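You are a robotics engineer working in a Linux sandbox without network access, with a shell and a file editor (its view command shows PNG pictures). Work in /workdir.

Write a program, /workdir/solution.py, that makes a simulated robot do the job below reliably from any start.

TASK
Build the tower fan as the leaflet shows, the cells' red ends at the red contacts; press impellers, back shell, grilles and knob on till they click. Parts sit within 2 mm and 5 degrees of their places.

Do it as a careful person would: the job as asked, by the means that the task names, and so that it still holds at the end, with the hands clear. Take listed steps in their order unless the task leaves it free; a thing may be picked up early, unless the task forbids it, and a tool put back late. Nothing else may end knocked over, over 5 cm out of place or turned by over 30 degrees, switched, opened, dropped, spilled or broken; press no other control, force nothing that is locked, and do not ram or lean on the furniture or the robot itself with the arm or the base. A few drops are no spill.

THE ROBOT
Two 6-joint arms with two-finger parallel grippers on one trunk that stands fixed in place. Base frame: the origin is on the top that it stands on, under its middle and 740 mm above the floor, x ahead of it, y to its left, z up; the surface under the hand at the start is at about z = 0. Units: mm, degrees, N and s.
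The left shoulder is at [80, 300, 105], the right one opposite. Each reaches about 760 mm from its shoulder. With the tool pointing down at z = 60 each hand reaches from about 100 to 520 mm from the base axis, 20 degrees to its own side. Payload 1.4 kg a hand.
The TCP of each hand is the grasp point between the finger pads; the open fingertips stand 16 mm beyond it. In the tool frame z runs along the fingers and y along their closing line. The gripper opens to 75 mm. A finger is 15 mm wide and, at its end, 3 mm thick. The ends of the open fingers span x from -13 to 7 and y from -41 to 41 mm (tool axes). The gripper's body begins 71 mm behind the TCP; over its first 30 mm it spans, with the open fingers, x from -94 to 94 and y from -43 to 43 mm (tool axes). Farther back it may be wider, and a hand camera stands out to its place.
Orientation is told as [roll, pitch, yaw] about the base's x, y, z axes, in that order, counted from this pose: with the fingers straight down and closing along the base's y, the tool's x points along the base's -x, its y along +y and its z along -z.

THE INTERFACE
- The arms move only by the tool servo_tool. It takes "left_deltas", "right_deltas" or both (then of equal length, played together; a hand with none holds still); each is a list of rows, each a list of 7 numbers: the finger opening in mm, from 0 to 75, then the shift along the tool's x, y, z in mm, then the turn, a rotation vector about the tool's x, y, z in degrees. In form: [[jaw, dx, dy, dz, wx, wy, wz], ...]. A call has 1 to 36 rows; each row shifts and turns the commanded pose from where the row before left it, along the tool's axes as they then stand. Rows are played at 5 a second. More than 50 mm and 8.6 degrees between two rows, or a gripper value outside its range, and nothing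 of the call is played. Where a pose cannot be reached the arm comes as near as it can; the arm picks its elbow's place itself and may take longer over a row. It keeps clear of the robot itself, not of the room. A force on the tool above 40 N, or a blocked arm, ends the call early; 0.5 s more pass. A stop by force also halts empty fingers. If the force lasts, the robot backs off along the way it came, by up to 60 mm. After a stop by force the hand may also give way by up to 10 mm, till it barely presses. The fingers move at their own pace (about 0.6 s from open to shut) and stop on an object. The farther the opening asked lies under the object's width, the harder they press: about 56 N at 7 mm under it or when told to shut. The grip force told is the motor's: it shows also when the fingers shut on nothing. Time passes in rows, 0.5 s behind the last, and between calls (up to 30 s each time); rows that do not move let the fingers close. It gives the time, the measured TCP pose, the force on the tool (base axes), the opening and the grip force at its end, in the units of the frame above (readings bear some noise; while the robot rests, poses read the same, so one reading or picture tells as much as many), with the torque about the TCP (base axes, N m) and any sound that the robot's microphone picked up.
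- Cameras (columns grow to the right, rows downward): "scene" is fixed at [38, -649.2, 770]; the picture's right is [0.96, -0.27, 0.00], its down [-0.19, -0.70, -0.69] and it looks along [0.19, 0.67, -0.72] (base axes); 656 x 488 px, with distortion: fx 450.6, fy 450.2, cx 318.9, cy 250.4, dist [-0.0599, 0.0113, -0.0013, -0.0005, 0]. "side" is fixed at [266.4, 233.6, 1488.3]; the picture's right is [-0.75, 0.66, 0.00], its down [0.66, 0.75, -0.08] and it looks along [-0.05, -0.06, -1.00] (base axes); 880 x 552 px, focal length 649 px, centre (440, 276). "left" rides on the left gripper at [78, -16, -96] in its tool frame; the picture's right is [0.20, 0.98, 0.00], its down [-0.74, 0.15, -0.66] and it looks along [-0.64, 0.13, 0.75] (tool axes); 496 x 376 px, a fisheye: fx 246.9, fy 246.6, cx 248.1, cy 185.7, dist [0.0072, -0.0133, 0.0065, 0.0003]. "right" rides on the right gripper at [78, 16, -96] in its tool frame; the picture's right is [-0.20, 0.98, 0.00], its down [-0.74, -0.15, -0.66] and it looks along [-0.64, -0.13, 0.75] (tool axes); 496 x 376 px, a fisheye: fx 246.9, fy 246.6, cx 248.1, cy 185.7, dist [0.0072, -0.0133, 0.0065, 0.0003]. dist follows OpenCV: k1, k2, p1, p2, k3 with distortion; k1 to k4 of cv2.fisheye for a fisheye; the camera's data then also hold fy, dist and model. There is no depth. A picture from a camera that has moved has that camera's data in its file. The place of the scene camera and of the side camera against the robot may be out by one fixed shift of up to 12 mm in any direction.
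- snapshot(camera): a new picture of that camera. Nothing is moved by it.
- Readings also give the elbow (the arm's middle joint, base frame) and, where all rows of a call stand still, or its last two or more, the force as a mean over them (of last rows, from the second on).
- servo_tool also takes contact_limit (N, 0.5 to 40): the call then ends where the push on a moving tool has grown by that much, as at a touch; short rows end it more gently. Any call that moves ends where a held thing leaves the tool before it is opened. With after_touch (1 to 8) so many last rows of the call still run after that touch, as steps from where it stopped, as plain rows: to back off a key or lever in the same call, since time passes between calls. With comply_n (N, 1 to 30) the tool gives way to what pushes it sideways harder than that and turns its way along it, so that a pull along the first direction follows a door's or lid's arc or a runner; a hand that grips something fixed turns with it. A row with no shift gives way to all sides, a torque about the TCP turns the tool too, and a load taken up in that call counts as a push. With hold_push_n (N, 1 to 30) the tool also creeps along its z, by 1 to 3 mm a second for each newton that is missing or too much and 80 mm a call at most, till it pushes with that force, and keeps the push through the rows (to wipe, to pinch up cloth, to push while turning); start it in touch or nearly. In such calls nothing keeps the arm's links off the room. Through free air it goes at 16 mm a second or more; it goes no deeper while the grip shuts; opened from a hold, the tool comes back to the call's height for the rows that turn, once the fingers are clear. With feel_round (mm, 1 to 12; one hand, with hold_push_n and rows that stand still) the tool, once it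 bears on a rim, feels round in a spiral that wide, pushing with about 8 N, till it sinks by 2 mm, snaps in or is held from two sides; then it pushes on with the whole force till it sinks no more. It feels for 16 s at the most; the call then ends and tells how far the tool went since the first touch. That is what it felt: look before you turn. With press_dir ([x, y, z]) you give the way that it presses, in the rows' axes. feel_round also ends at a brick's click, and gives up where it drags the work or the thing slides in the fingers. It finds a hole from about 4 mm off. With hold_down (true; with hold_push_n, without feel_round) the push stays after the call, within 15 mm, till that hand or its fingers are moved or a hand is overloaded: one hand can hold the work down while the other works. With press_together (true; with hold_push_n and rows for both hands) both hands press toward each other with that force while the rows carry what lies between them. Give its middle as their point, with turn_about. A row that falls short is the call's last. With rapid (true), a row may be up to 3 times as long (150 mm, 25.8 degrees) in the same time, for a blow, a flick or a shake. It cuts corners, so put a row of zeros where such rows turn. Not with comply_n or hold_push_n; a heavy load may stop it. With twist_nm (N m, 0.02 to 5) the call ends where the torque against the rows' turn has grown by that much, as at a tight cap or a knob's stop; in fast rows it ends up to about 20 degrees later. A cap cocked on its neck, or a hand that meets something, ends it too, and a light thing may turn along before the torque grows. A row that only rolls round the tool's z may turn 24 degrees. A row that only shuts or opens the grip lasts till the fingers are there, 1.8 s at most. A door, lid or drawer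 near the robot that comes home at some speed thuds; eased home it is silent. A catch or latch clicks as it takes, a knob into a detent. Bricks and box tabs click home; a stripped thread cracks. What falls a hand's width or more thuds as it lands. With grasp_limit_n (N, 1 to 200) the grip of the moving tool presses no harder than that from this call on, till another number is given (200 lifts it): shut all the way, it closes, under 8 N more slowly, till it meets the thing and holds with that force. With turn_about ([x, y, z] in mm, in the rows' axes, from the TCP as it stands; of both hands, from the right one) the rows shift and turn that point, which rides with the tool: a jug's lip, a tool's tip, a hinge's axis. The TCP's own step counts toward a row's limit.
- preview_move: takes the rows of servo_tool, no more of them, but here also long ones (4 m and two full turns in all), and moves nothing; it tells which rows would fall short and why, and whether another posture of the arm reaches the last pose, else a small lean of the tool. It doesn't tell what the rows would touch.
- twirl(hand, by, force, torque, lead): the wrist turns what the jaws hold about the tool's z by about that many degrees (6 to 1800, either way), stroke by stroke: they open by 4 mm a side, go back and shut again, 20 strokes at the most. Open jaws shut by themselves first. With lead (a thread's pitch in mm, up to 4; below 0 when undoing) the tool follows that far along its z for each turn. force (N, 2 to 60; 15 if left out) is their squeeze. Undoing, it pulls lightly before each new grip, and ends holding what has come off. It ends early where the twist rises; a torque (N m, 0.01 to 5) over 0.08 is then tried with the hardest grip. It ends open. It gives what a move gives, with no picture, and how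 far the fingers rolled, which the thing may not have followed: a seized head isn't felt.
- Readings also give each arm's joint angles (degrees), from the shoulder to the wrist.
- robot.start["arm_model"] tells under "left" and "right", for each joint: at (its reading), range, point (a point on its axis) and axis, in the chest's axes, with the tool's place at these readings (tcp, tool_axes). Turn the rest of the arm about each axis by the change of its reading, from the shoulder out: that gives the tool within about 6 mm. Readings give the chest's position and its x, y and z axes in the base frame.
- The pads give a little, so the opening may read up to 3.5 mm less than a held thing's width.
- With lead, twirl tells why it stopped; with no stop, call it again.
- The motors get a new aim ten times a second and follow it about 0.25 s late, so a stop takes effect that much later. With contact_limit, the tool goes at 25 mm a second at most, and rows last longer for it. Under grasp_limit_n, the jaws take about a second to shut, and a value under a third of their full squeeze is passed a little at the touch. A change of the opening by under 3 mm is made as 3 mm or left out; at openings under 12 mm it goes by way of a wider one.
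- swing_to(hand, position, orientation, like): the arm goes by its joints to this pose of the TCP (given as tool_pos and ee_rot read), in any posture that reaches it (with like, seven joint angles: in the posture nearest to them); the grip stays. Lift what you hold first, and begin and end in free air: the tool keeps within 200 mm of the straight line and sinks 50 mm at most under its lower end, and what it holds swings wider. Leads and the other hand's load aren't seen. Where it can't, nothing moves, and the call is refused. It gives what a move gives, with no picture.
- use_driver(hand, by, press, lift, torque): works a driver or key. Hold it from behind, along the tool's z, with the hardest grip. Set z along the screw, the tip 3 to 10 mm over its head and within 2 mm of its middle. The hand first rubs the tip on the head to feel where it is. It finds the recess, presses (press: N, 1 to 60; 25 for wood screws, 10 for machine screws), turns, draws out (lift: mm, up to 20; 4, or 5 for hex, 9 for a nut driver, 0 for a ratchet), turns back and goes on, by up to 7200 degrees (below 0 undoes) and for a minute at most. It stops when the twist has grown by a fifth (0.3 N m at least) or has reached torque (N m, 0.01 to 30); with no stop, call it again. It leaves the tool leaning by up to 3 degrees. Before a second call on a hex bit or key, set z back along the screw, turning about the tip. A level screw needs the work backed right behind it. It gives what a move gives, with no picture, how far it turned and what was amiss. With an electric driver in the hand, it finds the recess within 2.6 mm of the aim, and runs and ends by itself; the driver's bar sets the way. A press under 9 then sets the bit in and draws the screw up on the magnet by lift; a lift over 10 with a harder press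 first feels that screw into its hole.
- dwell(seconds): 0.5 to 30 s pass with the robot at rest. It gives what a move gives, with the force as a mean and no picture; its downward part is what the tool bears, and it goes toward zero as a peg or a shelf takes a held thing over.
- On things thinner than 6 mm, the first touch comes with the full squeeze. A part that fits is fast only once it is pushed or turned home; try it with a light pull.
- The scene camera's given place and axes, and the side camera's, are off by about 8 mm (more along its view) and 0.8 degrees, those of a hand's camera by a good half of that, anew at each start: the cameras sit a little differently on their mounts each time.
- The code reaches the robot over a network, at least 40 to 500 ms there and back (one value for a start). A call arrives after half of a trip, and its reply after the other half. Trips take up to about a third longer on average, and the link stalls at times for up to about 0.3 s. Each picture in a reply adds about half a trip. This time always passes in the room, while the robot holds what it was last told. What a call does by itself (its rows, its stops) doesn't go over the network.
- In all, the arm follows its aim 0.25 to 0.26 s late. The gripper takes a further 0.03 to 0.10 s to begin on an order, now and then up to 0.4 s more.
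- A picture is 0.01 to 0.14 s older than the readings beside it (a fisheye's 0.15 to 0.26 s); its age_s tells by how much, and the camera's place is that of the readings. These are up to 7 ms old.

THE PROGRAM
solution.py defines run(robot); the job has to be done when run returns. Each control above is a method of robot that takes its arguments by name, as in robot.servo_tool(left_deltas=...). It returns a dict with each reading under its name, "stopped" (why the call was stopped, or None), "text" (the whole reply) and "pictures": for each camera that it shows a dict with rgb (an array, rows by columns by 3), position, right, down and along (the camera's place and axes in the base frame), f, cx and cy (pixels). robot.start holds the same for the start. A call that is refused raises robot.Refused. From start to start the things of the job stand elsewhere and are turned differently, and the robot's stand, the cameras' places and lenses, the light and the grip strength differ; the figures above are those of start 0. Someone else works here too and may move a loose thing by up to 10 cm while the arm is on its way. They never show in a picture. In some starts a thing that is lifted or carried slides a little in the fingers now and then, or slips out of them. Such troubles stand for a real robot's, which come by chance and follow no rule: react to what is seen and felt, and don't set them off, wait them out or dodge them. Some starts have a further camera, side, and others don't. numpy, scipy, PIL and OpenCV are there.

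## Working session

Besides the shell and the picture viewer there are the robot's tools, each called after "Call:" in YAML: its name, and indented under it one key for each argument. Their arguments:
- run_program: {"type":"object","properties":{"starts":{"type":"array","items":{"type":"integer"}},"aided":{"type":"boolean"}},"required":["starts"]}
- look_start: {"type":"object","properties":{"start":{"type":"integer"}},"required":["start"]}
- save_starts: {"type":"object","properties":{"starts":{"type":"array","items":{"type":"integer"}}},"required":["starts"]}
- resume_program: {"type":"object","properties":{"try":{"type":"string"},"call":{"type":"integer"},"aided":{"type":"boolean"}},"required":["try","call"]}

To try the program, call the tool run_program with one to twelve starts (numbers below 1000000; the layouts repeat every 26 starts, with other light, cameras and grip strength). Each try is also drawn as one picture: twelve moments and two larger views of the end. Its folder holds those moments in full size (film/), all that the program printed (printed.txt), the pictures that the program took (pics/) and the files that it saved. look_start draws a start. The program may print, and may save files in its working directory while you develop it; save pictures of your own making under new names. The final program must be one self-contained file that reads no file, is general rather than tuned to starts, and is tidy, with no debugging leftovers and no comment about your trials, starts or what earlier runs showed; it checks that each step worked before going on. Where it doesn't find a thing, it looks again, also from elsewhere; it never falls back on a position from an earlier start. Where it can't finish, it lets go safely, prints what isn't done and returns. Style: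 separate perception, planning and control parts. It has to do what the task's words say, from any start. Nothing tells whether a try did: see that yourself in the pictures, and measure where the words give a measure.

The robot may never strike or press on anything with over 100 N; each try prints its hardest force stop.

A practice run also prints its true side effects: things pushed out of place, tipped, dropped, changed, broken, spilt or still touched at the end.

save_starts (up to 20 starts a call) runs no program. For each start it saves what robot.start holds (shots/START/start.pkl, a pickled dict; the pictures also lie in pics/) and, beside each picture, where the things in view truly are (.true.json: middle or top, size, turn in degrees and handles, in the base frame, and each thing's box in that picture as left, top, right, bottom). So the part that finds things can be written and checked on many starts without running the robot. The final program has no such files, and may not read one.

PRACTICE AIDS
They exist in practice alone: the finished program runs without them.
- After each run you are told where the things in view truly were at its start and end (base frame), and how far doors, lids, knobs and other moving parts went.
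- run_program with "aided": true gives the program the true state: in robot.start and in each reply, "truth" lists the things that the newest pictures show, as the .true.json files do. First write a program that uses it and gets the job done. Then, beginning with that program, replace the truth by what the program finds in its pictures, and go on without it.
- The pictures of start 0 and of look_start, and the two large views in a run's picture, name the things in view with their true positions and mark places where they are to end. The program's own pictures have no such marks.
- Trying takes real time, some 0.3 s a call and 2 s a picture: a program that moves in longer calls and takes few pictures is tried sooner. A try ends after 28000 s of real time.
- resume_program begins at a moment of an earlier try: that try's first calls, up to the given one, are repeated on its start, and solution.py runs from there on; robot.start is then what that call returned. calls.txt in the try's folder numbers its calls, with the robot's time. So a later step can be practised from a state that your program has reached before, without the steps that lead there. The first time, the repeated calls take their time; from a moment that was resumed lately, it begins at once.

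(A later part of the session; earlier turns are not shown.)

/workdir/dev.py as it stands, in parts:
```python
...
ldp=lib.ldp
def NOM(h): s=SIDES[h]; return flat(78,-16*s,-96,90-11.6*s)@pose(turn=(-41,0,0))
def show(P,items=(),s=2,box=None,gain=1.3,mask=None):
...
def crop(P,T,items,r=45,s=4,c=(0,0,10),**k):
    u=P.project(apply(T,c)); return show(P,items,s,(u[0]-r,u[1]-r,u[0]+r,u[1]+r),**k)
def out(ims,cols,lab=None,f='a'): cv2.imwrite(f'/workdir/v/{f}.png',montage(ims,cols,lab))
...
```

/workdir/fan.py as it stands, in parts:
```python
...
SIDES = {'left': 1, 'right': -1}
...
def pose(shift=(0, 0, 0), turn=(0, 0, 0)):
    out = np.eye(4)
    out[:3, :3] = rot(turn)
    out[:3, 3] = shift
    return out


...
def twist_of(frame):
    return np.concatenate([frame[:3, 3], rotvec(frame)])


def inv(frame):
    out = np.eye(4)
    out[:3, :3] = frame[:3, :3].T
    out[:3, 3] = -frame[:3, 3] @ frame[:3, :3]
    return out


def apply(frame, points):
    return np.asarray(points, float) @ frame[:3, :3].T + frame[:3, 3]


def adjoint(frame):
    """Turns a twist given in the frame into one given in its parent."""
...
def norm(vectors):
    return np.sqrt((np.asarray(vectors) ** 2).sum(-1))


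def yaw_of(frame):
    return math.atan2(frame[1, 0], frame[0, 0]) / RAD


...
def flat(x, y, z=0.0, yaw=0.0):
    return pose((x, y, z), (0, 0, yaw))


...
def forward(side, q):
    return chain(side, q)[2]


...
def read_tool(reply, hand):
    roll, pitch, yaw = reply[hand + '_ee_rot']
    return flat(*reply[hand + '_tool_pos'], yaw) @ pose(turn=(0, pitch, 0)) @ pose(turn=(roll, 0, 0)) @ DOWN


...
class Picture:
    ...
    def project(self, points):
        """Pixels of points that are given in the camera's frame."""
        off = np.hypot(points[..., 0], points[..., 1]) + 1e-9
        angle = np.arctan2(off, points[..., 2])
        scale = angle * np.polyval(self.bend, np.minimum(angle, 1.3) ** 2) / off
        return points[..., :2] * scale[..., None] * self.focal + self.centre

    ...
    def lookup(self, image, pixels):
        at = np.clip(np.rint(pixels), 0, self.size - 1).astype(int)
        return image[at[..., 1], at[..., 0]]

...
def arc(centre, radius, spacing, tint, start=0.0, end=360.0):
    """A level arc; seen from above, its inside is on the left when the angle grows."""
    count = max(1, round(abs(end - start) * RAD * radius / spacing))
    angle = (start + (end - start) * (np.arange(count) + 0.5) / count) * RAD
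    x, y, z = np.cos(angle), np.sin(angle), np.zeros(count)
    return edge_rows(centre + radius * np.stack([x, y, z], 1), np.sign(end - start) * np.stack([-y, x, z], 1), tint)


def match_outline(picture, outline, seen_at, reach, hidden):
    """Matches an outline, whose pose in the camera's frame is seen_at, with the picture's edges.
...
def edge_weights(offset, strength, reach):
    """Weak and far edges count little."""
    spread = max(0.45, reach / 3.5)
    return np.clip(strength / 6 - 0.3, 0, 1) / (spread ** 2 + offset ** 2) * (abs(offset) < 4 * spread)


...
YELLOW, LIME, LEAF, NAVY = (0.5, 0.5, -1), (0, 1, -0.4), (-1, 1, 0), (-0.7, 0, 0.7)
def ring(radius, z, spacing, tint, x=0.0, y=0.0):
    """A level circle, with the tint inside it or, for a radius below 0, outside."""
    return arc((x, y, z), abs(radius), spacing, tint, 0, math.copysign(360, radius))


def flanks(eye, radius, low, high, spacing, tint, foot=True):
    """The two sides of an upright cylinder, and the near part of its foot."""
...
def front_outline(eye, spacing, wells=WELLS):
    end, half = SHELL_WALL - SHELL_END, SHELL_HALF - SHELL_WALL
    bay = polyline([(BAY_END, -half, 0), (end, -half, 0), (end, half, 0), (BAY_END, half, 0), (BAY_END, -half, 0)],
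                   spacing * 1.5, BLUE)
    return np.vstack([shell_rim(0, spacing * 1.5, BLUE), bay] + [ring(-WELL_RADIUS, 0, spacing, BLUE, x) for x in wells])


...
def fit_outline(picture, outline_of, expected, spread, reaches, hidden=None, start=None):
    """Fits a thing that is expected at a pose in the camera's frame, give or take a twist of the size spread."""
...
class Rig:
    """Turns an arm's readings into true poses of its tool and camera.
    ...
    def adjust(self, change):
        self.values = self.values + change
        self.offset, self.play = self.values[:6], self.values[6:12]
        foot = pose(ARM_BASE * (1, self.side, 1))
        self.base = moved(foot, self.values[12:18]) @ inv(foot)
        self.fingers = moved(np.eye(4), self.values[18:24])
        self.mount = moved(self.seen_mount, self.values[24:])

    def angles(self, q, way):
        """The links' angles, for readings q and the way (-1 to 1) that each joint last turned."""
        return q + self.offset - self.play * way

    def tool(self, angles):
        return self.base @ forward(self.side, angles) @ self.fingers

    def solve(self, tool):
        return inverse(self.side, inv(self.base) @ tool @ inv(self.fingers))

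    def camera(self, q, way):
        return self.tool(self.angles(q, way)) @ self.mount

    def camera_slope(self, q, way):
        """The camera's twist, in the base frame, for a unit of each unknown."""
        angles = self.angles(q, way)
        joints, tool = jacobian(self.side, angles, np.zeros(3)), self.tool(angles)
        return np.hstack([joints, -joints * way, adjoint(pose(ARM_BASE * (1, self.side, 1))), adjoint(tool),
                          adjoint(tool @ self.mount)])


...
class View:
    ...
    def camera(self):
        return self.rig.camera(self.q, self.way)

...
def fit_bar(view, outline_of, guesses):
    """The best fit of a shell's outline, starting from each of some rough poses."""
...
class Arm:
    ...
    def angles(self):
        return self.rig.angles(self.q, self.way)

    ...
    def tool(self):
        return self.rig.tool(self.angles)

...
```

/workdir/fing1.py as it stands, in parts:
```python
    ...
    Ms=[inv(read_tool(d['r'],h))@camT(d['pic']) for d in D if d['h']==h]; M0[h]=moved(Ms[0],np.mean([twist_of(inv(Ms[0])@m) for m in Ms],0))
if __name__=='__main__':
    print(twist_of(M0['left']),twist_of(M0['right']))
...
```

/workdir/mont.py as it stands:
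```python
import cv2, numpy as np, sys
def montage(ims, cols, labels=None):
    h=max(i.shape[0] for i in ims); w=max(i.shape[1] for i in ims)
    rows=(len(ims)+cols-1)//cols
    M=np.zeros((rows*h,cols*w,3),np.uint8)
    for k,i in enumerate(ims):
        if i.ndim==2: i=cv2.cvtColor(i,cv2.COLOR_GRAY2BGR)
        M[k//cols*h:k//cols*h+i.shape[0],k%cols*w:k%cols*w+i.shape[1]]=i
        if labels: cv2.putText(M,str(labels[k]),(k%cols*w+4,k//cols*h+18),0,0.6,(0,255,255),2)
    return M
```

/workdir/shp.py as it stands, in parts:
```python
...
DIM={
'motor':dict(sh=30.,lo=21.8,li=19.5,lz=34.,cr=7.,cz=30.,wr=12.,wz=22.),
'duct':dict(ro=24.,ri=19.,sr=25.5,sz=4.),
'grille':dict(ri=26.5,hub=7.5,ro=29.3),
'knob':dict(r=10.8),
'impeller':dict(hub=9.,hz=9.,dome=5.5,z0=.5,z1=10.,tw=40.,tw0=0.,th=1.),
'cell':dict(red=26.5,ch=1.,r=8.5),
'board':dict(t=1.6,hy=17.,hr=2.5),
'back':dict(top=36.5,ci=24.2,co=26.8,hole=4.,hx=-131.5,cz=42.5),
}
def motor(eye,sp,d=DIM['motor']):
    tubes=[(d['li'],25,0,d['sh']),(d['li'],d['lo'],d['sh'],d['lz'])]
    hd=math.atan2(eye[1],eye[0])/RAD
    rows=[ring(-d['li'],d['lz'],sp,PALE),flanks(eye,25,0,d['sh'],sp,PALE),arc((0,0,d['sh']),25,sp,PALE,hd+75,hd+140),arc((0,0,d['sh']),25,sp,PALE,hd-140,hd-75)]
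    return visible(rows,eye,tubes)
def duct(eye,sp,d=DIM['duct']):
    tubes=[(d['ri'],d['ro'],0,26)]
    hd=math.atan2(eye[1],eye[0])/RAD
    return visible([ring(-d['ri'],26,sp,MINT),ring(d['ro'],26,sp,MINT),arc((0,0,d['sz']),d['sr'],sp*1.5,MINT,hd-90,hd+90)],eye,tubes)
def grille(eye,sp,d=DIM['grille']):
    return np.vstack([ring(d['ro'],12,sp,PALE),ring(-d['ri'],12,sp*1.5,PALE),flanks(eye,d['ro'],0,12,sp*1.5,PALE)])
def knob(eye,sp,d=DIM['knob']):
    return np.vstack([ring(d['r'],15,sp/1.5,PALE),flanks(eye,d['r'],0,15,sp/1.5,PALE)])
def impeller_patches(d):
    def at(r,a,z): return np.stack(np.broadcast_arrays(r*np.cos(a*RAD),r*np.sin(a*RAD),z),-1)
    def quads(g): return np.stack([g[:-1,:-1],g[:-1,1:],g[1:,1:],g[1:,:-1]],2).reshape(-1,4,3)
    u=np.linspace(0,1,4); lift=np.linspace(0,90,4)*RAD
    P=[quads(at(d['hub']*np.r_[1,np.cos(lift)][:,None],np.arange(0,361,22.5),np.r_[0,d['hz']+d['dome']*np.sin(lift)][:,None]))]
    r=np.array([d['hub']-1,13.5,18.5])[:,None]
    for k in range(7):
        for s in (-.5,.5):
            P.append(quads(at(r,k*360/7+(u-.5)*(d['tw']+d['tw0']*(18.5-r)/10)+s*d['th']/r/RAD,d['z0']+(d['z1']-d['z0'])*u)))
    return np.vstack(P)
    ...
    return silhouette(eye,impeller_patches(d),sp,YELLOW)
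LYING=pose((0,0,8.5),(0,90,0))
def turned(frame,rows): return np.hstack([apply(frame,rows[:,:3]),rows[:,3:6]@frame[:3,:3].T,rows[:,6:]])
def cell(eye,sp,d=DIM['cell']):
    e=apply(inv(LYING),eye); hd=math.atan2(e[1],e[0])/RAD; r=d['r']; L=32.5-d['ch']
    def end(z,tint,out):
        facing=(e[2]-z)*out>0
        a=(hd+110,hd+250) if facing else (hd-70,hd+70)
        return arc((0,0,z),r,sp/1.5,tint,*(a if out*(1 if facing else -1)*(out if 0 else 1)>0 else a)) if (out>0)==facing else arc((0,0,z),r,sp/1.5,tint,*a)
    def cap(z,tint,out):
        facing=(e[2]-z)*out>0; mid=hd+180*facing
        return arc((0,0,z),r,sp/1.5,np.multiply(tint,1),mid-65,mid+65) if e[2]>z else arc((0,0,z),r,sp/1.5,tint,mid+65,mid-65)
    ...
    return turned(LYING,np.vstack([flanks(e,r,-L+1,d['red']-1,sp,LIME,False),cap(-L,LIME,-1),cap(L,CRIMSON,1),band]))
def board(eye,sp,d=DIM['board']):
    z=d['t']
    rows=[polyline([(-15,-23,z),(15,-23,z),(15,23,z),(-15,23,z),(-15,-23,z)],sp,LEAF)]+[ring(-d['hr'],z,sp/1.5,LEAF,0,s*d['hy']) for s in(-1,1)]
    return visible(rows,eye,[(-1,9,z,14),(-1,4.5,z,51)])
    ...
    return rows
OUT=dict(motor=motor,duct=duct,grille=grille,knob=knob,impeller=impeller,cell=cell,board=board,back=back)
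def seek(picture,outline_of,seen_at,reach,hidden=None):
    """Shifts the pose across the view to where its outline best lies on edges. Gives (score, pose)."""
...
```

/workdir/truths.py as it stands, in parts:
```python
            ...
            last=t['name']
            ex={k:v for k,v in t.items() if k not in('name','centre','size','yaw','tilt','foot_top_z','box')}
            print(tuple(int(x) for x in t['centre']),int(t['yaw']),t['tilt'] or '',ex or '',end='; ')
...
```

```bash
cd /workdir; export OMP_NUM_THREADS=1; cat > shp2.py <<'E'
from shp import *
R=ldp('r10.pkl')
def tpose(t):
    return flat(*t['centre'][:2],t['foot_top_z'][0],t['yaw'])
def kind_of(t): return next(k for k in OUT if k in t['name'])
def locate(v,kind,T,reach=30):
    O=OUT[kind]; W=inv(v.camera)
    if kind=='back':
        return fit_bar(v,O,[T@flat(x,y) for x in (0,-20,20) for y in (0,-15,15)])
    yaws=[0] if kind not in('impeller',) else np.arange(0,51,8.6)
    C=sorted([seek(v.picture,O,W@T@flat(0,0,0,y),reach) for y in yaws],key=lambda c:-c[0])[:2]
    F=[fit_outline(v.picture,O,c[1],(5,5,5,.6,.6,8),(5,4,3,3,2,2,2)) for c in C]
    return max(F,key=lambda f:f.support)
def items(kind):
    I=[]
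    for k,(rigs,V,places,S) in R.items():
        for v in V:
            if v.tag.startswith(kind):
                p=v.rig.tool(v.rig.angles(v.q,v.way))[:3,3]
                t=min([t for t in v.truth if kind in t['name']],key=lambda t:norm(t['centre'][:2]-p[:2]))
                if t['tilt']>1: continue
                I.append([k,v,t,locate(v,kind,tpose(t))])
    return I
def refine(kind,I,free,rounds=6,minsup=.5):
    d=DIM[kind]; O=OUT[kind]
    for it in range(rounds):
        A=np.eye(len(free))*.05; b=np.zeros(len(free)); n=0
        for x in I:
            k,v,t,f=x; W=inv(v.camera); T=v.camera@f.seen_at; exp=W@flat(*T[:3,3],yaw_of(T))
            sp=(5,5,5,.5,.5,8) if 'hover' in v.tag or 'open' in v.tag else (5,5,5,1.5,1.5,8)
            f=x[3]=fit_outline(v.picture,O,exp,sp,(3,2,2),start=f.seen_at)
            if f.support<minsup: continue
            n+=1; eye=inv(f.seen_at)[:3,3]; s=max(1,norm(eye)/120); o=O(eye,s,d); P=v.picture
            px=P.project(apply(f.seen_at,o[:,:3])); o=o[P.lookup(P.hidden,px)==0]; px=P.project(apply(f.seen_at,o[:,:3]))
            off,st,J=match_outline(P,o,f.seen_at,2,P.hidden); w=.25*edge_weights(off,st,2)
            al=P.project(apply(f.seen_at,o[:,:3]+.01*o[:,3:6]))-px; nn=al[:,::-1]*(1,-1)/norm(al)[:,None]
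            Js=[]
            for p in free:
                h=.5 if p not in('tw','tw0') else 3; col=0
                for sg in(-1,1):
                    o2=O(eye,s/4,{**d,p:d[p]+sg*h}); p2=P.project(apply(f.seen_at,o2[:,:3]))
                    D=norm(o2[None,:,:3]-o[:,None,:3])+3*norm(o2[None,:,3:6]-o[:,None,3:6])*(kind!='impeller') if kind!='impeller' else norm(p2[None]-px[:,None])
                    j=D.argmin(1); col=col+sg*np.where(D.min(1)<2.5,((p2[j]-px)*nn).sum(1),0)/(2*h)
                Js.append(col)
            Js=np.array(Js).T; pr=np.diag(1/np.square(sp)); H=J.T@(J*w[:,None])+pr; B=J.T@(Js*w[:,None])
            g=J.T@(w*off)+pr@twist_of(inv(f.seen_at)@exp)
            A+=Js.T@(Js*w[:,None])-B.T@np.linalg.solve(H,B); b+=Js.T@(w*off)-B.T@np.linalg.solve(H,g)
        dl=np.linalg.solve(A,b)
        for p,e in zip(free,dl): d[p]+=float(np.clip(e,-1.5,1.5) if p[:2]!='tw' else e)
    print(kind,n,{p:round(d[p],2) for p in free},np.sqrt(np.diag(np.linalg.inv(A))),'sup',np.round(np.percentile([x[3].support for x in I],[0,25,50,75]),2))
def view(kind,I,idx,r=62,s=3): return [crop(I[i][1].picture,I[i][3].seen_at,[(I[i][3].seen_at,OUT[kind])],r,s,gain=1) for i in idx]
E
cat > t.py <<'E'
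from shp2 import *
ims=[]
for kind,free in dict(motor=['sh','li','lz'],duct=['ri','sr','sz'],grille=['ri'],knob=['r'],cell=['red','ch'],board=['hy','hr']).items():
    I=items(kind); refine(kind,I,free); ims+=view(kind,I,(2,5))
out(ims,4)
E
time python3 t.py
```

```text
motor 22 {'sh': 26.33, 'li': 19.02, 'lz': 30.66} [0.25 0.04 0.21] sup [0.26 0.89 0.94 0.98]
duct 21 {'ri': 18.22, 'sr': 26.54, 'sz': 0.35} [0.03 0.14 0.41] sup [0.43 0.65 0.79 0.82]
grille 24 {'ri': 26.16} [0.03] sup [0.78 0.83 0.9  0.94]
knob 23 {'r': 11.58} [0.07] sup [0.27 0.88 0.94 0.97]
cell 13 {'red': 24.41, 'ch': 3.23} [1.29 1.28] sup [0.39 0.51 0.57 0.74]
board 18 {'hy': 17.0, 'hr': 2.29} [0.07 0.05] sup [0.95 0.98 0.99 1.  ]
real	1m7.862s
user	1m2.834s
sys	0m2.565s
```

View /workdir/v/a.png

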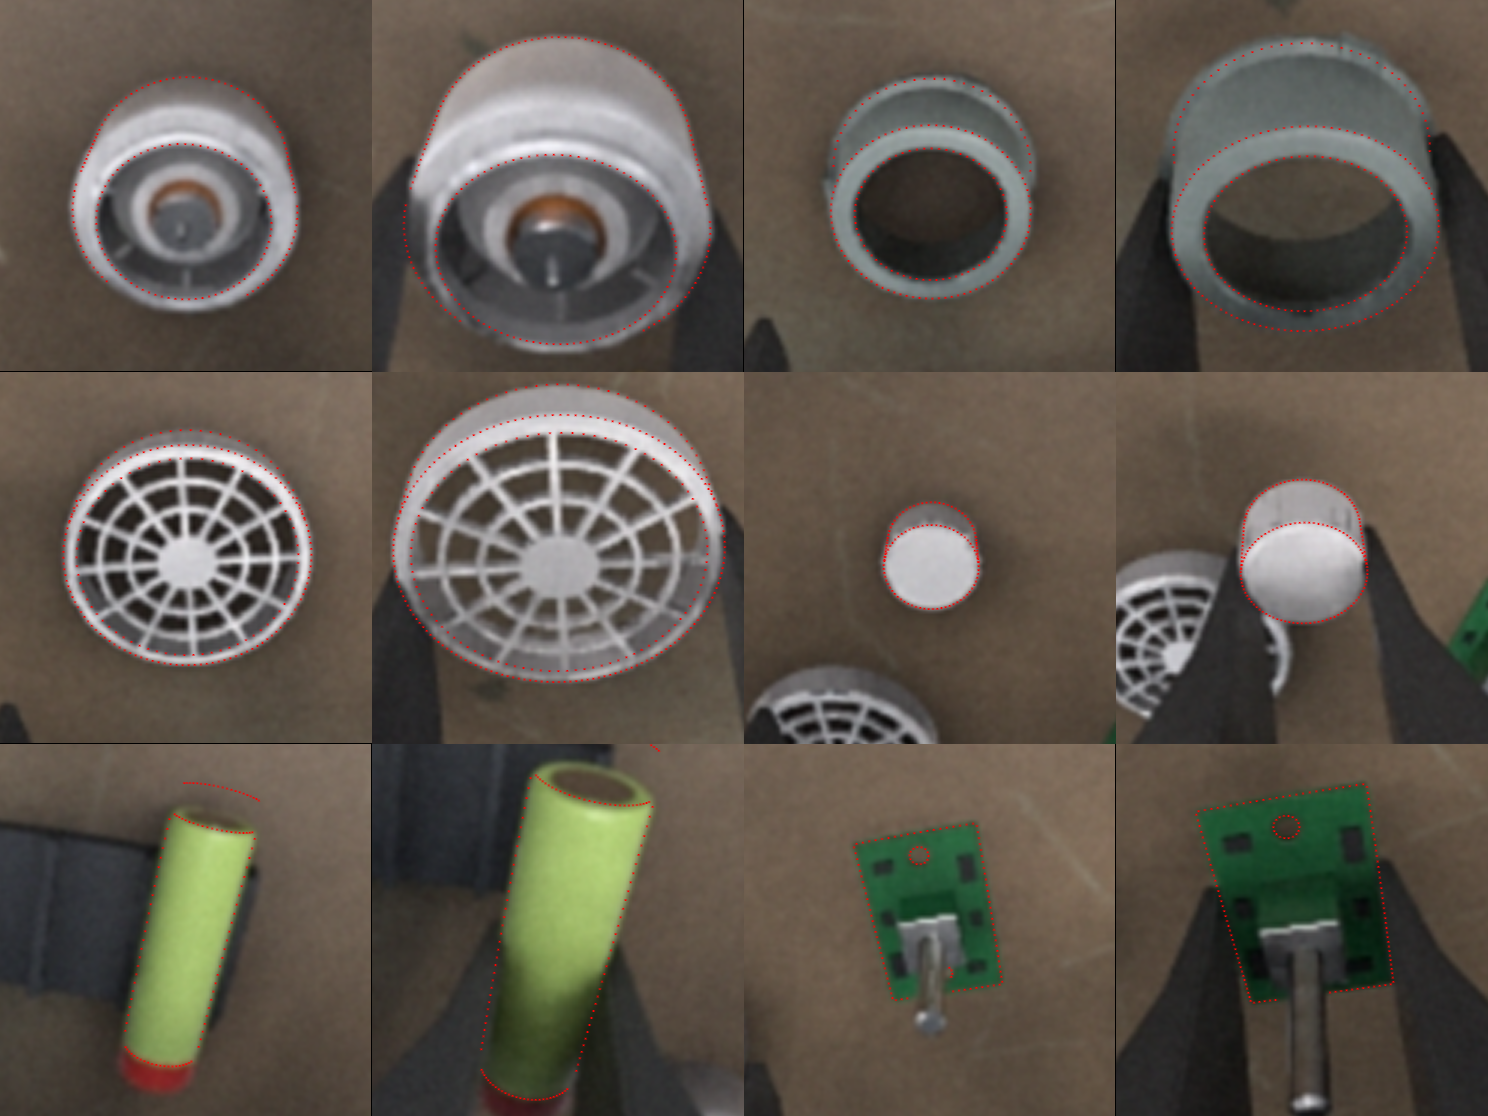

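```bash
cd /workdir; export OMP_NUM_THREADS=1; python3 - <<'E'
s=open('shp.py').read()
s=s.replace("dict(sh=30.,lo=21.8,li=19.5,lz=34.","dict(sh=26.3,lo=21.3,li=19.0,lz=30.7").replace("dict(ro=24.,ri=19.,sr=25.5,sz=4.)","dict(ro=24.,ri=18.2,sr=26.,sz=0.,h=26.)")
s=s.replace("ring(-d['ri'],26,sp,MINT),ring(d['ro'],26,sp,MINT)","ring(-d['ri'],d['h'],sp,MINT),ring(d['ro'],d['h'],sp,MINT)").replace("tubes=[(d['ri'],d['ro'],0,26)]","tubes=[(d['ri'],d['ro'],0,d['h'])]")
s=s.replace("dict(r=10.8)","dict(r=11.,h=14.5)").replace("ring(d['r'],15,sp/1.5,PALE),flanks(eye,d['r'],0,15,","ring(d['r'],d['h'],sp/1.5,PALE),flanks(eye,d['r'],0,d['h'],")
s=s.replace("dict(ri=26.5,hub=7.5,ro=29.3)","dict(ri=26.2,h=12.,ro=29.3)").replace("ring(d['ro'],12,sp,PALE),ring(-d['ri'],12,sp*1.5,PALE),flanks(eye,d['ro'],0,12,","ring(d['ro'],d['h'],sp,PALE),ring(-d['ri'],d['h'],sp*1.5,PALE),flanks(eye,d['ro'],0,d['h'],")
s=s.replace("LYING=pose((0,0,8.5),(0,90,0))","LYING=pose((0,0,8.5),(0,-90,0))")
a=s.index("    def end(z,tint,out)"); b=s.index("def board(")
s=s[:a]+'''    def half(z,mid,tint,up): return arc((0,0,z),r,sp/1.5,tint,mid-65*up,mid+65*up)
    rows=[flanks(e,r,-L+1,d['red']-1,sp,LIME,False),
          half(-L,hd+180*(e[2]<-L),LIME,1 if e[2]>-L else -1),
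          half(d['top'],hd+180*(e[2]>L),CRIMSON,1 if e[2]>L else -1),half(d['red'],hd,CRIMSON,1)]
    return turned(LYING,np.vstack(rows))
'''+s[b:]
s=s.replace("dict(red=26.5,ch=1.,r=8.5)","dict(red=25.,ch=1.,r=8.5,top=31.)")
open('shp.py','w').write(s)
E
cat > t.py <<'E'
from shp2 import *
ims=[]
for kind,free in dict(duct=['ri','sr','h'],grille=['ri','h'],knob=['h'],cell=['red','top','r']).items():
    I=items(kind); refine(kind,I,free,4)
    if kind in('duct','cell'): ims+=view(kind,I,(2,5))
I=items('back'); refine('back',I,['top','ci','cz','hole','hx'],6,.3); ims+=view('back',I,(0,2,5,7),124,1.5)
for tw in (40,-40):
    DIM['impeller']['tw']=tw; I=items('impeller'); print(tw,np.median([x[3].support for x in I])); ims+=view('impeller',I,(2,3),41.3,4.5)
out(ims,4)
E
time python3 t.py
```

```text
duct 24 {'ri': 18.16, 'sr': 27.89, 'h': 24.17} [0.03 0.07 0.17] sup [0.57 0.89 0.96 0.98]
grille 24 {'ri': 26.11, 'h': 11.13} [0.03 0.12] sup [0.76 0.87 0.89 0.93]
knob 23 {'h': 13.53} [0.14] sup [0.31 0.89 0.96 0.97]
cell 14 {'red': 23.56, 'top': 30.99, 'r': 8.92} [0.44 0.5  0.08] sup [0.27 0.84 0.91 0.94]
back 20 {'top': 37.8, 'ci': 23.22, 'cz': 43.03, 'hole': 4.71, 'hx': -131.34} [0.45 0.02 0.47 0.15 0.28] sup [0.49 0.84 0.98 0.99]
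40 0.5532879818594104
-40 0.33573141486810554
real	3m43.282s
user	3m34.077s
sys	0m9.731s
```

View /workdir/v/a.png

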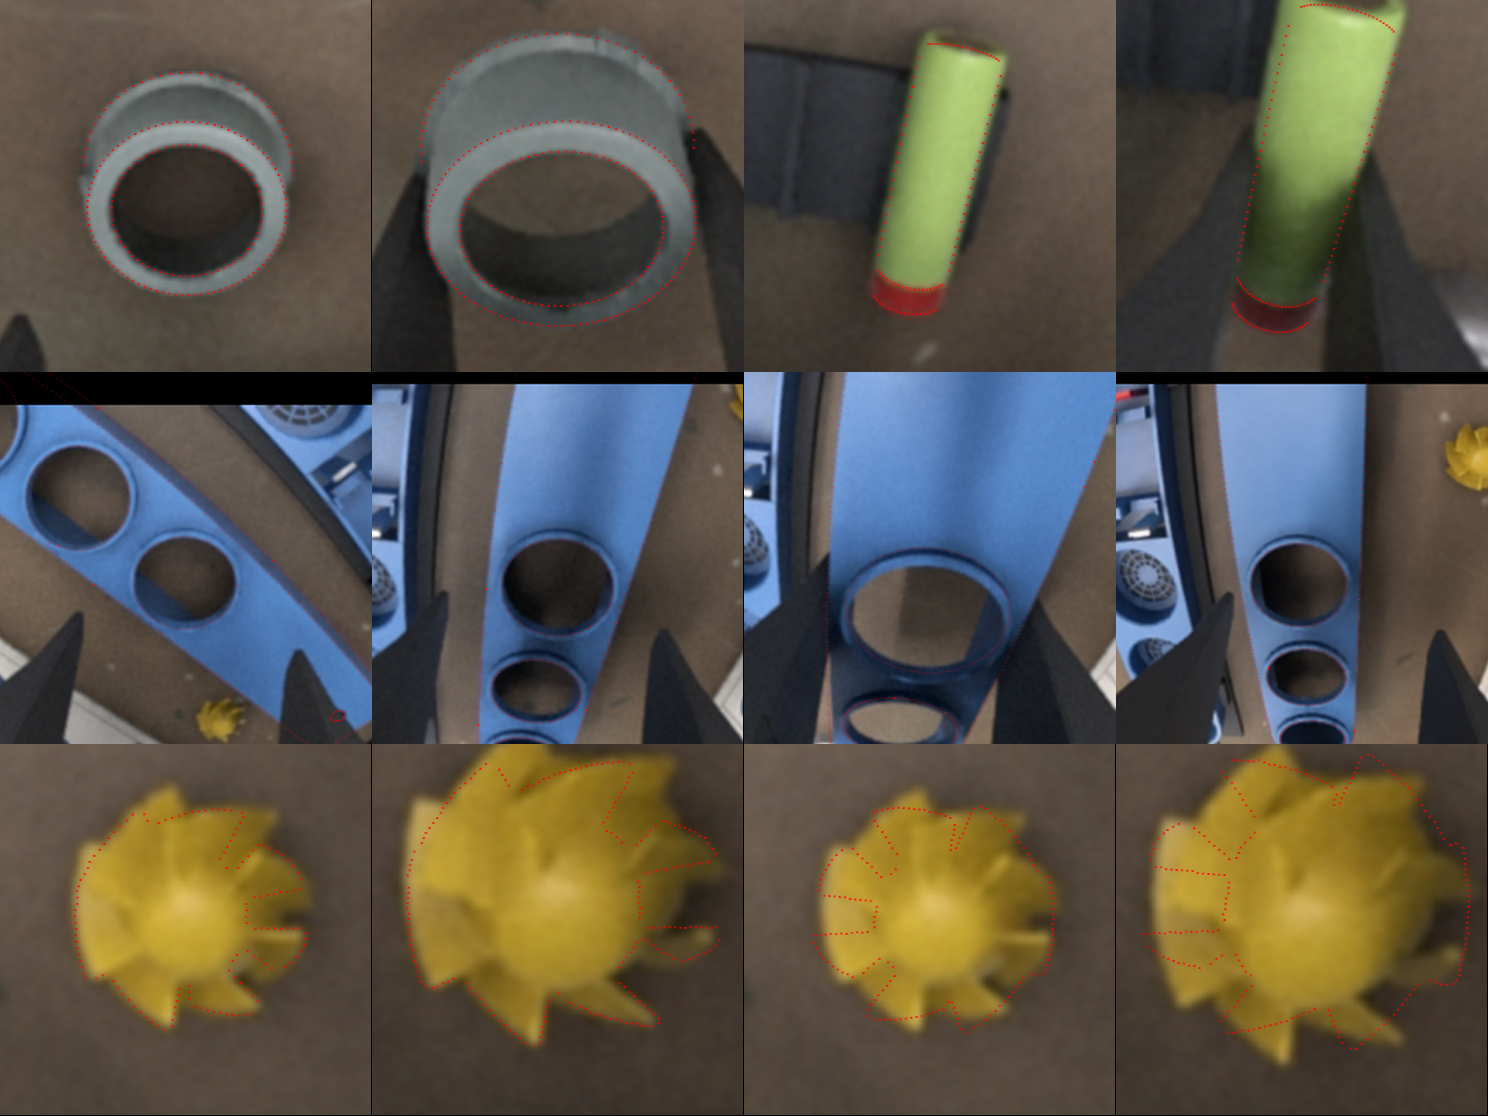

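```bash
cd /workdir; export OMP_NUM_THREADS=1; cat > t.py <<'E'
from shp2 import *
ims=[]
for k in (0,17):
    rigs,V,places,S=R[k]
    for v in V:
        if v.tag in('impeller hover','impeller open','duct open','duct held'):
            p=v.rig.tool(v.rig.angles(v.q,v.way))[:3,3]; kind=v.tag.split()[0]
            t=min([t for t in v.truth if kind in t['name']],key=lambda t:norm(t['centre'][:2]-p[:2]))
            W=inv(v.camera)@tpose(t); d=norm(W[:3,3]); r=(27 if kind=='impeller' else 38)*247/d
            if kind=='impeller':
                u=v.picture.project(apply(W,(0,0,7))); m=(v.picture.rgb@np.array(YELLOW)>55); yy,xx=np.nonzero(m); s=np.hypot(xx-u[0],yy-u[1])<55; u=np.array([xx[s].mean(),yy[s].mean()])
            else: u=v.picture.project(apply(W,(0,0,13)))
            im=show(v.picture,[],150/r,(u[0]-r,u[1]-r,u[0]+r,u[1]+r),gain=1); im=im.astype(float); im=im+1.2*(im-cv2.GaussianBlur(im,(0,0),8)); ims.append(np.clip(im*1.2,0,255).astype(np.uint8))
out(ims,6)
E
time python3 t.py
```

```text
real	0m3.275s
user	0m1.561s
sys	0m1.534s
```

View /workdir/v/a.png

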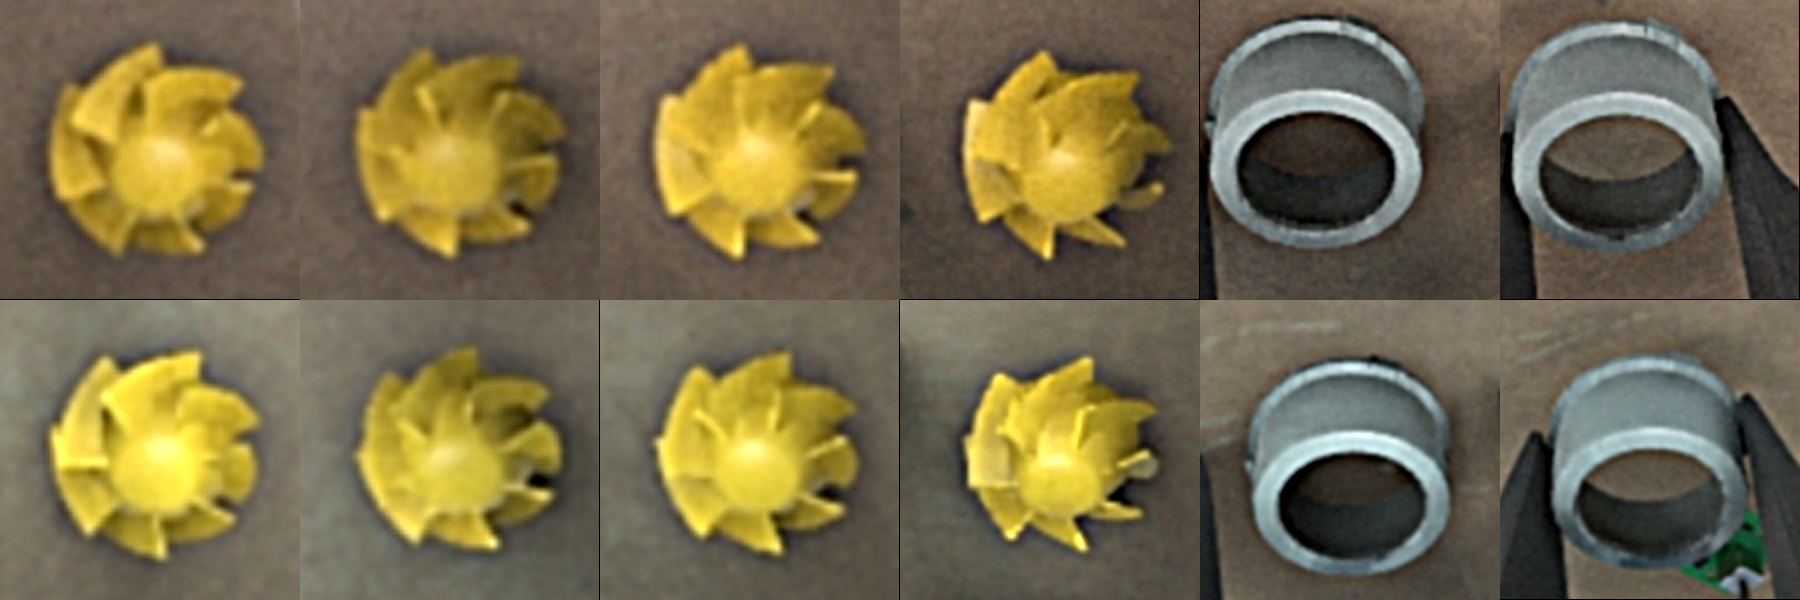

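```bash
cd /workdir; export OMP_NUM_THREADS=1; python3 - <<'E'
s=open('shp.py').read()
s=s.replace("dict(hub=9.,hz=9.,dome=5.5,z0=.5,z1=10.,tw=40.,tw0=0.,th=1.)","dict(hb=12.5,hub=7.5,hz=11.,dome=3.5,z0=0.,z1=11.,r0=18.5,r1=16.5,tw=44.,tw0=0.,th=1.)")
s=s.replace("d['hub']*np.r_[1,np.cos(lift)][:,None]","np.r_[d['hb'],d['hub']*np.cos(lift)][:,None]")
s=s.replace("r=np.array([d['hub']-1,13.5,18.5])[:,None]","r=d['hub']-1+np.array([0,.5,1])[:,None]*(d['r0']+(d['r1']-d['r0'])*u-d['hub']+1)")
s=s.replace("dict(ro=24.,ri=18.2,sr=26.,sz=0.,h=26.)","dict(ro=23.,ri=17.5,sr=26.,sz=2.,h=26.)")
s=s.replace("dict(sh=26.3,","dict(r=25.,sh=26.3,").replace("tubes=[(d['li'],25,0","tubes=[(d['li'],d['r'],0").replace("flanks(eye,25,0","flanks(eye,d['r'],0").replace("d['sh']),25,sp","d['sh']),d['r'],sp")
s=s.replace("dict(r=11.,h=14.5)","dict(r=11.,h=14.)").replace("dict(red=25.,ch=1.,r=8.5,top=31.)","dict(red=24.5,ch=1.,r=8.6,top=31.)")
s=s.replace("dict(top=36.5,ci=24.2,co=26.8,hole=4.,hx=-131.5,cz=42.5)","dict(top=37.5,ci=23.2,co=26.,hole=4.7,hx=-131.5,cz=42.5)")
s=s.replace("dict(t=1.6,hy=17.,hr=2.5)","dict(t=1.6,hy=17.,hr=2.3,a=15.,b=23.)").replace("[(-15,-23,z),(15,-23,z),(15,23,z),(-15,23,z),(-15,-23,z)]","np.array([(-1,-1,1),(1,-1,1),(1,1,1),(-1,1,1),(-1,-1,1)])*(d['a'],d['b'],z)")
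a=s.index("    def half(z,mid"); b=s.index("def board(")
s=s[:a]+'''    def cap(z,tint):
        mid=hd+180*(e[2]/z>1); way=1 if (e[2]>z) else -1
        return arc((0,0,z),r,sp/1.5,tint,mid-65*way,mid+65*way)
    rows=[flanks(e,r,-L+1,d['red']-1,sp,LIME,False),cap(-L,LIME),cap(d['top'],CRIMSON),arc((0,0,d['red']),r,sp/1.5,CRIMSON,hd-65,hd+65)]
    return turned(LYING,np.vstack(rows))
'''+s[b:]
s=s.replace("OUT=dict(","""DIM['front']=dict(z=25.,wr=25.65,half=30.1,end=153.6,wall=2.6)
def front(eye,sp,d=DIM['front']):
    fan.WELL_RADIUS,fan.SHELL_HALF,fan.SHELL_END,fan.SHELL_WALL=d['wr'],d['half'],d['end'],d['wall']
    o=front_outline(eye,sp); fan.WELL_RADIUS,fan.SHELL_HALF,fan.SHELL_END,fan.SHELL_WALL=25.65,30.1,153.6,2.6
    o[:,2]+=d['z']-25; return o
import fan
OUT=dict(front=front,""")
open('shp.py','w').write(s)
E
cat > ba.py <<'E'
from shp2 import *
from scipy.spatial import cKDTree
import os
FREE=dict(front=['z','wr','half','end','wall'],motor=['r','sh','li','lz'],duct=['ro','ri','sr','sz','h'],grille=['ri','ro','h'],knob=['r','h'],cell=['red','top','r','ch'],board=['t','a','b'],back=['top','ci','cz','hole','hx'],impeller=['hb','hub','hz','dome','z0','z1','r0','r1','tw','tw0','th'])
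def collect(k):
    rigs,V,places,S=R[k]; L=[[v,'front','shell',f.seen_at] for v,_,f in S]; PL={'shell':places['shell']}
    for v in V:
        for i,t in enumerate(v.truth or V[1].truth):
            kind=kind_of(t); T=tpose(t); c=apply(inv(v.camera),t['centre'])
            if t['tilt']>0 or T[2,3]>(0 if kind!='cell' else 9) or norm(c)>290 or c[2]<.5*norm(c) or (v.tag.endswith(('shut','held')) and norm(c)<150): continue
            if kind=='cell' and T[2,3]>0: T[2,3]=8.5
            u=v.picture.project(c)
            if v.picture.lookup(v.picture.hidden,u) and kind!='back': continue
            f=locate(v,kind,T,10)
            if f.support<(.7 if kind!='impeller' else .5) or f.shown<(.7 if kind!='back' else .3): continue
            key=(kind,*t['centre'][:2]); PL.setdefault(key,T); L.append([v,kind,key,f.seen_at])
    return rigs,PL,L
def lin(x):
    v,kind,key,X=x; O=OUT[kind]; d=DIM[kind]; P=v.picture; T=v.camera@X
    f=fit_outline(P,O,inv(v.camera)@flat(*T[:3,3],yaw_of(T)),(5,5,5,.5,.5,8) if kind not in('front','back') else (9,9,9,3,3,3),(3,2,2),start=X); X=x[3]=f.seen_at
    eye=inv(X)[:3,3]; s=max(1,norm(eye)/120)
    def feat(o):
        px=P.project(apply(X,o[:,:3])); al=P.project(apply(X,o[:,:3]+.01*o[:,3:6]))-px; return px,al[:,::-1]*(1,-1)/(norm(al)[:,None]+1e-9)
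    o=O(eye,s,d); o=o[P.lookup(P.hidden,feat(o)[0])==0]; px,nn=feat(o)
    off,st,J=match_outline(P,o,X,2,P.hidden); w=.25*edge_weights(off,st,2)*(f.support>.55); Js=[]
    for p in FREE[kind]:
        h=.4 if p not in('tw','tw0') else 3; col=0
        for sg in(-1,1):
            p2,n2=feat(O(eye,s/2,{**d,p:d[p]+sg*h})); D,j=cKDTree(np.c_[p2,3*n2]).query(np.c_[px,3*nn])
            col=col+sg*np.where(D<2.5,((p2[j]-px)*nn).sum(1),0)/(2*h)
        Js.append(col)
    J=np.c_[J,np.array(Js).T]; return J.T@(J*w[:,None]),J.T@(w*off),f.support
def solve(DATA,T0):
    idx={}; n=0
    def new(key,m):
        nonlocal n
        idx[key]=np.arange(n,n+m); n+=m
    for kind in FREE: new(kind,len(FREE[kind]))
    for k,(rigs,PL,L) in DATA.items():
        for r in rigs.values(): new(r,len(r.values))
        for key in PL: new((k,key),3)
    LIN={k:[lin(x) for x in L] for k,(_,_,L) in DATA.items()}; ds=np.zeros(n)
    for it in range(3):
        A=np.eye(n)*1e-3; b=np.zeros(n); res=[]
        for kind in FREE: A[idx[kind],idx[kind]]+=[.3 if p[:2]!='tw' else .02 for p in FREE[kind]]
        for k,(rigs,PL,L) in DATA.items():
            for r in rigs.values(): A[np.ix_(idx[r],idx[r])]+=r.prior; b[idx[r]]+=r.prior@(Rig.EXPECTED-r.values)
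            for key in PL:
                if key!='shell': i=idx[k,key][:2]; A[i,i]+=1/.35**2; b[i]+=apply(inv(PL[key]),(*key[1:],PL[key][2,3]))[:2]/.35**2
            for x,(H,g,sup) in zip(L,LIN[k]):
                v,kind,key,X=x; seen=v.camera@X; pl=PL[key]
                if kind in('motor','duct','grille','knob','impeller'):
                    dy=yaw_of(inv(pl)@seen); pl=pl@flat(0,0,0,dy); Sp=-adjoint(flat(0,0,0,-dy))[:,[0,1,5]]*(1,1,0)
                else: Sp=-np.eye(6)[:,[0,1,5]]
                miss=twist_of(inv(seen)@pl); Sl=np.c_[adjoint(inv(seen))@v.rig.camera_slope(v.q,v.way),Sp]
                m=len(FREE[kind]); Fi=np.diag(1/np.square([.25]*3+[.15,.15,.15 if Sp[5,2] else 30])); own=np.r_[idx[kind],idx[v.rig],idx[k,key]]
                B=np.c_[np.eye(6),np.zeros((6,m)),Sl]; M=B.T@Fi@B; y=B.T@Fi@miss; M[:6+m,:6+m]+=H; y[:6+m]+=g
                r_=miss-np.linalg.solve(H[:6,:6]+np.eye(6)*1e-3,g[:6]-H[:6,6:]@ds[idx[kind]]); Wt=np.linalg.inv(np.linalg.inv(Fi)+np.linalg.inv(H[:6,:6]+np.eye(6)*1e-3)); chi=r_@Wt@r_; w=1/(1+chi/(25 if it else T0))
                K=np.linalg.solve(M[:6,:6],M[:6,6:]); A[np.ix_(own,own)]+=w*(M[6:,6:]-M[6:,:6]@K); b[own]+=w*(y[6:]-K.T@y[:6])
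                ray=inv(X)[:3,3]; res.append((kind,sup,chi,miss[:3]@ray/norm(ray),*miss))
        ds=np.linalg.solve(A,b)
        for k,(rigs,PL,L) in DATA.items():
            for r in rigs.values(): r.adjust(ds[idx[r]])
            for key in PL: x,y,a=ds[idx[k,key]]; PL[key]=PL[key]@flat(x,y,0,a)
    for kind in FREE:
        for p,e in zip(FREE[kind],ds[idx[kind]]): DIM[kind][p]+=float(e)
    return res
if __name__=='__main__':
    if os.path.exists('ba.pkl'):
        DATA,D=ldp('ba.pkl')
        for kind in D: DIM[kind].update(D[kind])
    else: DATA={k:collect(k) for k in R}
    for it in range(int(sys.argv[1])): res=solve(DATA,100)
    pickle.dump((DATA,DIM),open('ba.pkl','wb'))
    for kind in FREE:
        r=np.array([x[1:] for x in res if x[0]==kind]); print(kind,len(r),{p:round(DIM[kind][p],2) for p in FREE[kind]},'sup,chi',np.median(r[:,:2],0),'ray',np.percentile(r[:,2],[16,50,84]),'med miss',np.median(r[:,3:],0))
    for k,(rigs,PL,L) in DATA.items():
        for h,r in rigs.items(): print(k,h,r.values[:6],r.values[12:18],r.values[18:24],twist_of(inv(NOM(h))@r.mount))
E
time python3 ba.py 3
```

```text
front 115 {'z': 25.03, 'wr': 25.49, 'half': 30.19, 'end': 153.54, 'wall': 2.89} sup,chi [0.91 5.04] ray [-0.55  0.13  1.61] med miss [ 0.04 -0.04  0.16  0.06 -0.08  0.  ]
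motor 50 {'r': 25.15, 'sh': 27.45, 'li': 19.19, 'lz': 31.54} sup,chi [0.89 3.51] ray [-0.37  0.04  0.69] med miss [-0.13  0.08 -0.02 -0.02 -0.03  0.  ]
duct 59 {'ro': 22.26, 'ri': 16.87, 'sr': 25.9, 'sz': 2.94, 'h': 25.21} sup,chi [0.98 2.05] ray [-0.77 -0.14  0.46] med miss [ 0.07  0.05 -0.14  0.04  0.    0.  ]
grille 23 {'ri': 26.2, 'ro': 29.23, 'h': 11.2} sup,chi [0.91 1.73] ray [-0.35  0.07  0.28] med miss [ 0.09 -0.    0.02  0.02 -0.03 -0.  ]
knob 34 {'r': 11.07, 'h': 13.74} sup,chi [0.91 2.39] ray [-1.63  0.01  1.06] med miss [ 0.19  0.02  0.03 -0.01 -0.01 -0.  ]
cell 34 {'red': 24.32, 'top': 31.55, 'r': 8.98, 'ch': 0.81} sup,chi [0.92 4.89] ray [-2.69 -0.84  1.91] med miss [-0.04 -0.1  -0.75  0.01  0.   -0.01]
board 27 {'t': 0.88, 'a': 15.05, 'b': 23.04} sup,chi [0.99 1.87] ray [-2.35 -0.05  0.63] med miss [-0.04 -0.04 -0.1  -0.01 -0.01  0.01]
back 57 {'top': 37.36, 'ci': 23.11, 'cz': 42.2, 'hole': 4.82, 'hx': -131.4} sup,chi [0.98 3.78] ray [-0.45 -0.03  0.49] med miss [ 0.06 -0.08 -0.04 -0.07 -0.11 -0.03]
impeller 67 {'hb': 14.3, 'hub': 8.5, 'hz': 11.41, 'dome': 3.48, 'z0': -0.35, 'z1': 12.18, 'r0': 18.76, 'r1': 16.56, 'tw': 52.6, 'tw0': 1.32, 'th': 1.74} sup,chi [0.89 2.55] ray [-7.25 -1.12  0.27] med miss [-0.24  0.14 -1.01  0.   -0.01 -0.  ]
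0 left [-0.53  0.86 -0.17 -0.09 -2.19  1.24] [-1.37  3.4  -3.44  0.12 -0.89  0.  ] [ 0.92  0.32 -3.29 -0.19 -0.01 -0.01] [ 5.3   1.27  9.3  -0.06  0.77 -0.11]
0 right [-0.17  1.22 -0.12  2.   -1.02 -0.33] [ 7.8  -1.86 -3.59  0.03 -1.21 -0.  ] [ 1.13  0.34 -2.55  0.23 -0.04 -0.01] [-4.41 -0.57 -1.21 -0.01  0.24 -0.31]
4 left [-0.08  0.6   0.53  0.65 -0.65  2.16] [ 4.79  2.18 -2.92  0.26 -1.    0.  ] [ 1.09  0.39 -3.03 -0.07 -0.02 -0.02] [ 4.67  1.59  4.47 -0.05  0.48 -0.42]
4 right [ 0.28  0.56  0.68 -5.16  0.7  -2.02] [-18.05   2.77   3.38  -0.28  -0.63   0.  ] [ 0.97  0.64 -2.57  0.23 -0.19 -0.  ] [ 1.63  1.77 -4.94 -0.32  0.36  0.3 ]
13 left [ 0.68  1.03  0.41  1.6   1.22 -1.55] [ 7.89 -0.61 -5.47  0.1  -1.35 -0.  ] [ 0.79  0.58 -3.94 -0.19  0.11 -0.  ] [ 1.74 -0.42 11.28  0.27  0.23  0.24]
13 right [-1.    0.17 -0.98 -3.55 -2.93 -2.9 ] [-20.02  -1.18  -0.63  -0.61  -0.36  -0.01] [ 0.7   0.53 -1.14  0.23  0.05 -0.  ] [-1.91 -0.55 -1.45  0.31  0.06  0.23]
17 left [ 0.24  0.84 -0.48 -2.35  1.13  0.92] [-11.55  -0.71  -3.17  -0.12  -0.92  -0.  ] [ 1.39  0.15 -2.88 -0.04 -0.17 -0.02] [-3.35  2.82  1.74 -0.38 -0.31 -0.5 ]
17 right [-0.44  0.64  0.35 -1.87 -1.49  0.89] [-6.04 -1.87 -1.39 -0.01 -0.83 -0.  ] [ 1.25  0.54 -3.53  0.19 -0.15  0.  ] [-1.77  0.43 -3.14 -0.14  0.4   0.4 ]
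real	1m18.731s
user	1m16.563s
sys	0m2.032s
```

```bash
cd /workdir; export OMP_NUM_THREADS=1; cat > t.py <<'E'
from dev import *
for k in (0,4,13,17,5,9):
    s=ldp(f'shots/{k}/start.pkl')
    for h in SIDES:
        m=s['arm_model'][h]; q=np.delete(np.array(s[h+'_joint angles'],float),2)
        print(k,h,(read_tool(s,h)-forward(SIDES[h],q))[:3,3],q,s['chest position'],[j['point'] for j in (m['joints'] if 'joints' in m else [])][:2])
print(m.keys())
E
python3 t.py
```

```text
0 left [ 0.13 -0.09  0.29] [ 0.5 24.7 76.2 79.3 89.3  0.7] [0.1, -0.0, 105.0] []
0 right [ 0.37 -0.49  0.  ] [ 0.5 25.2 73.8 81.6 89.3  0.8] [0.1, -0.0, 105.0] []
4 left [-0.22 -0.09 -0.01] [ 0.5 25.  73.5 81.5 89.4  0.8] [-0.1, 0.1, 105.1] []
4 right [-0.11 -0.28 -0.13] [ 0.6 25.2 73.1 82.5 89.4  0.8] [-0.1, 0.1, 105.1] []
13 left [-0.1   0.2   0.15] [ 0.6 24.9 74.2 81.  89.2  0.7] [-0.1, 0.1, 105.1] []
13 right [-0.4   0.14 -0.2 ] [ 0.5 25.  73.1 82.7 89.4  0.9] [-0.1, 0.1, 105.1] []
17 left [0.03 0.21 0.01] [ 0.5 24.8 76.1 79.4 89.3  0.7] [0.1, -0.0, 105.0] []
17 right [-0.34  0.29 -0.08] [ 0.5 25.3 73.6 81.5 89.2  0.7] [0.1, -0.0, 105.0] []
5 left [-0.14  0.18  0.28] [ 0.7 24.8 78.3 77.2 89.2  0.7] [0.1, 0.1, 105.0] []
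5 right [ 0.44 -0.17 -0.22] [ 0.6 25.3 73.7 81.5 89.4  0.9] [0.1, 0.1, 105.0] []
9 left [-0.11  0.26 -0.13] [ 0.6 24.7 76.4 79.1 89.3  0.9] [-0.1, -0.0, 105.1] []
9 right [-0.13  0.    0.09] [ 0.6 25.4 73.7 81.3 89.3  0.8] [-0.1, -0.0, 105.1] []
dict_keys(['at', 'range', 'point', 'axis', 'slides', 'tcp', 'tool_axes'])
```

```bash
cd /workdir; export OMP_NUM_THREADS=1; cat > t.py <<'E'
from ba import *
DATA,D=ldp('ba.pkl')
for q in ([0,25,75,80,90,0.],):
  q=np.array(q)
  for k,(rigs,PL,L) in DATA.items():
    for h,r in rigs.items(): print(k,h,(r.tool(q+r.offset)-forward(r.side,q))[:3,3],r.play)
E
python3 t.py
```

```text
0 left [-1.21 -0.39  1.04] [0.15 0.06 0.01 0.07 0.12 0.1 ]
0 right [-1.13  0.11  1.51] [0.17 0.07 0.02 0.06 0.12 0.09]
4 left [-1.16 -0.57  1.29] [0.14 0.03 0.03 0.06 0.12 0.09]
4 right [-0.13  1.62  0.89] [0.14 0.   0.03 0.03 0.15 0.12]
13 left [-1.08  0.67  0.67] [0.19 0.1  0.01 0.07 0.14 0.11]
13 right [-2.01 -0.56  3.36] [0.15 0.03 0.03 0.06 0.11 0.08]
17 left [-1.34  0.48  0.63] [0.12 0.02 0.02 0.05 0.09 0.09]
17 right [-0.9   0.95  0.91] [0.18 0.04 0.01 0.08 0.09 0.07]
```

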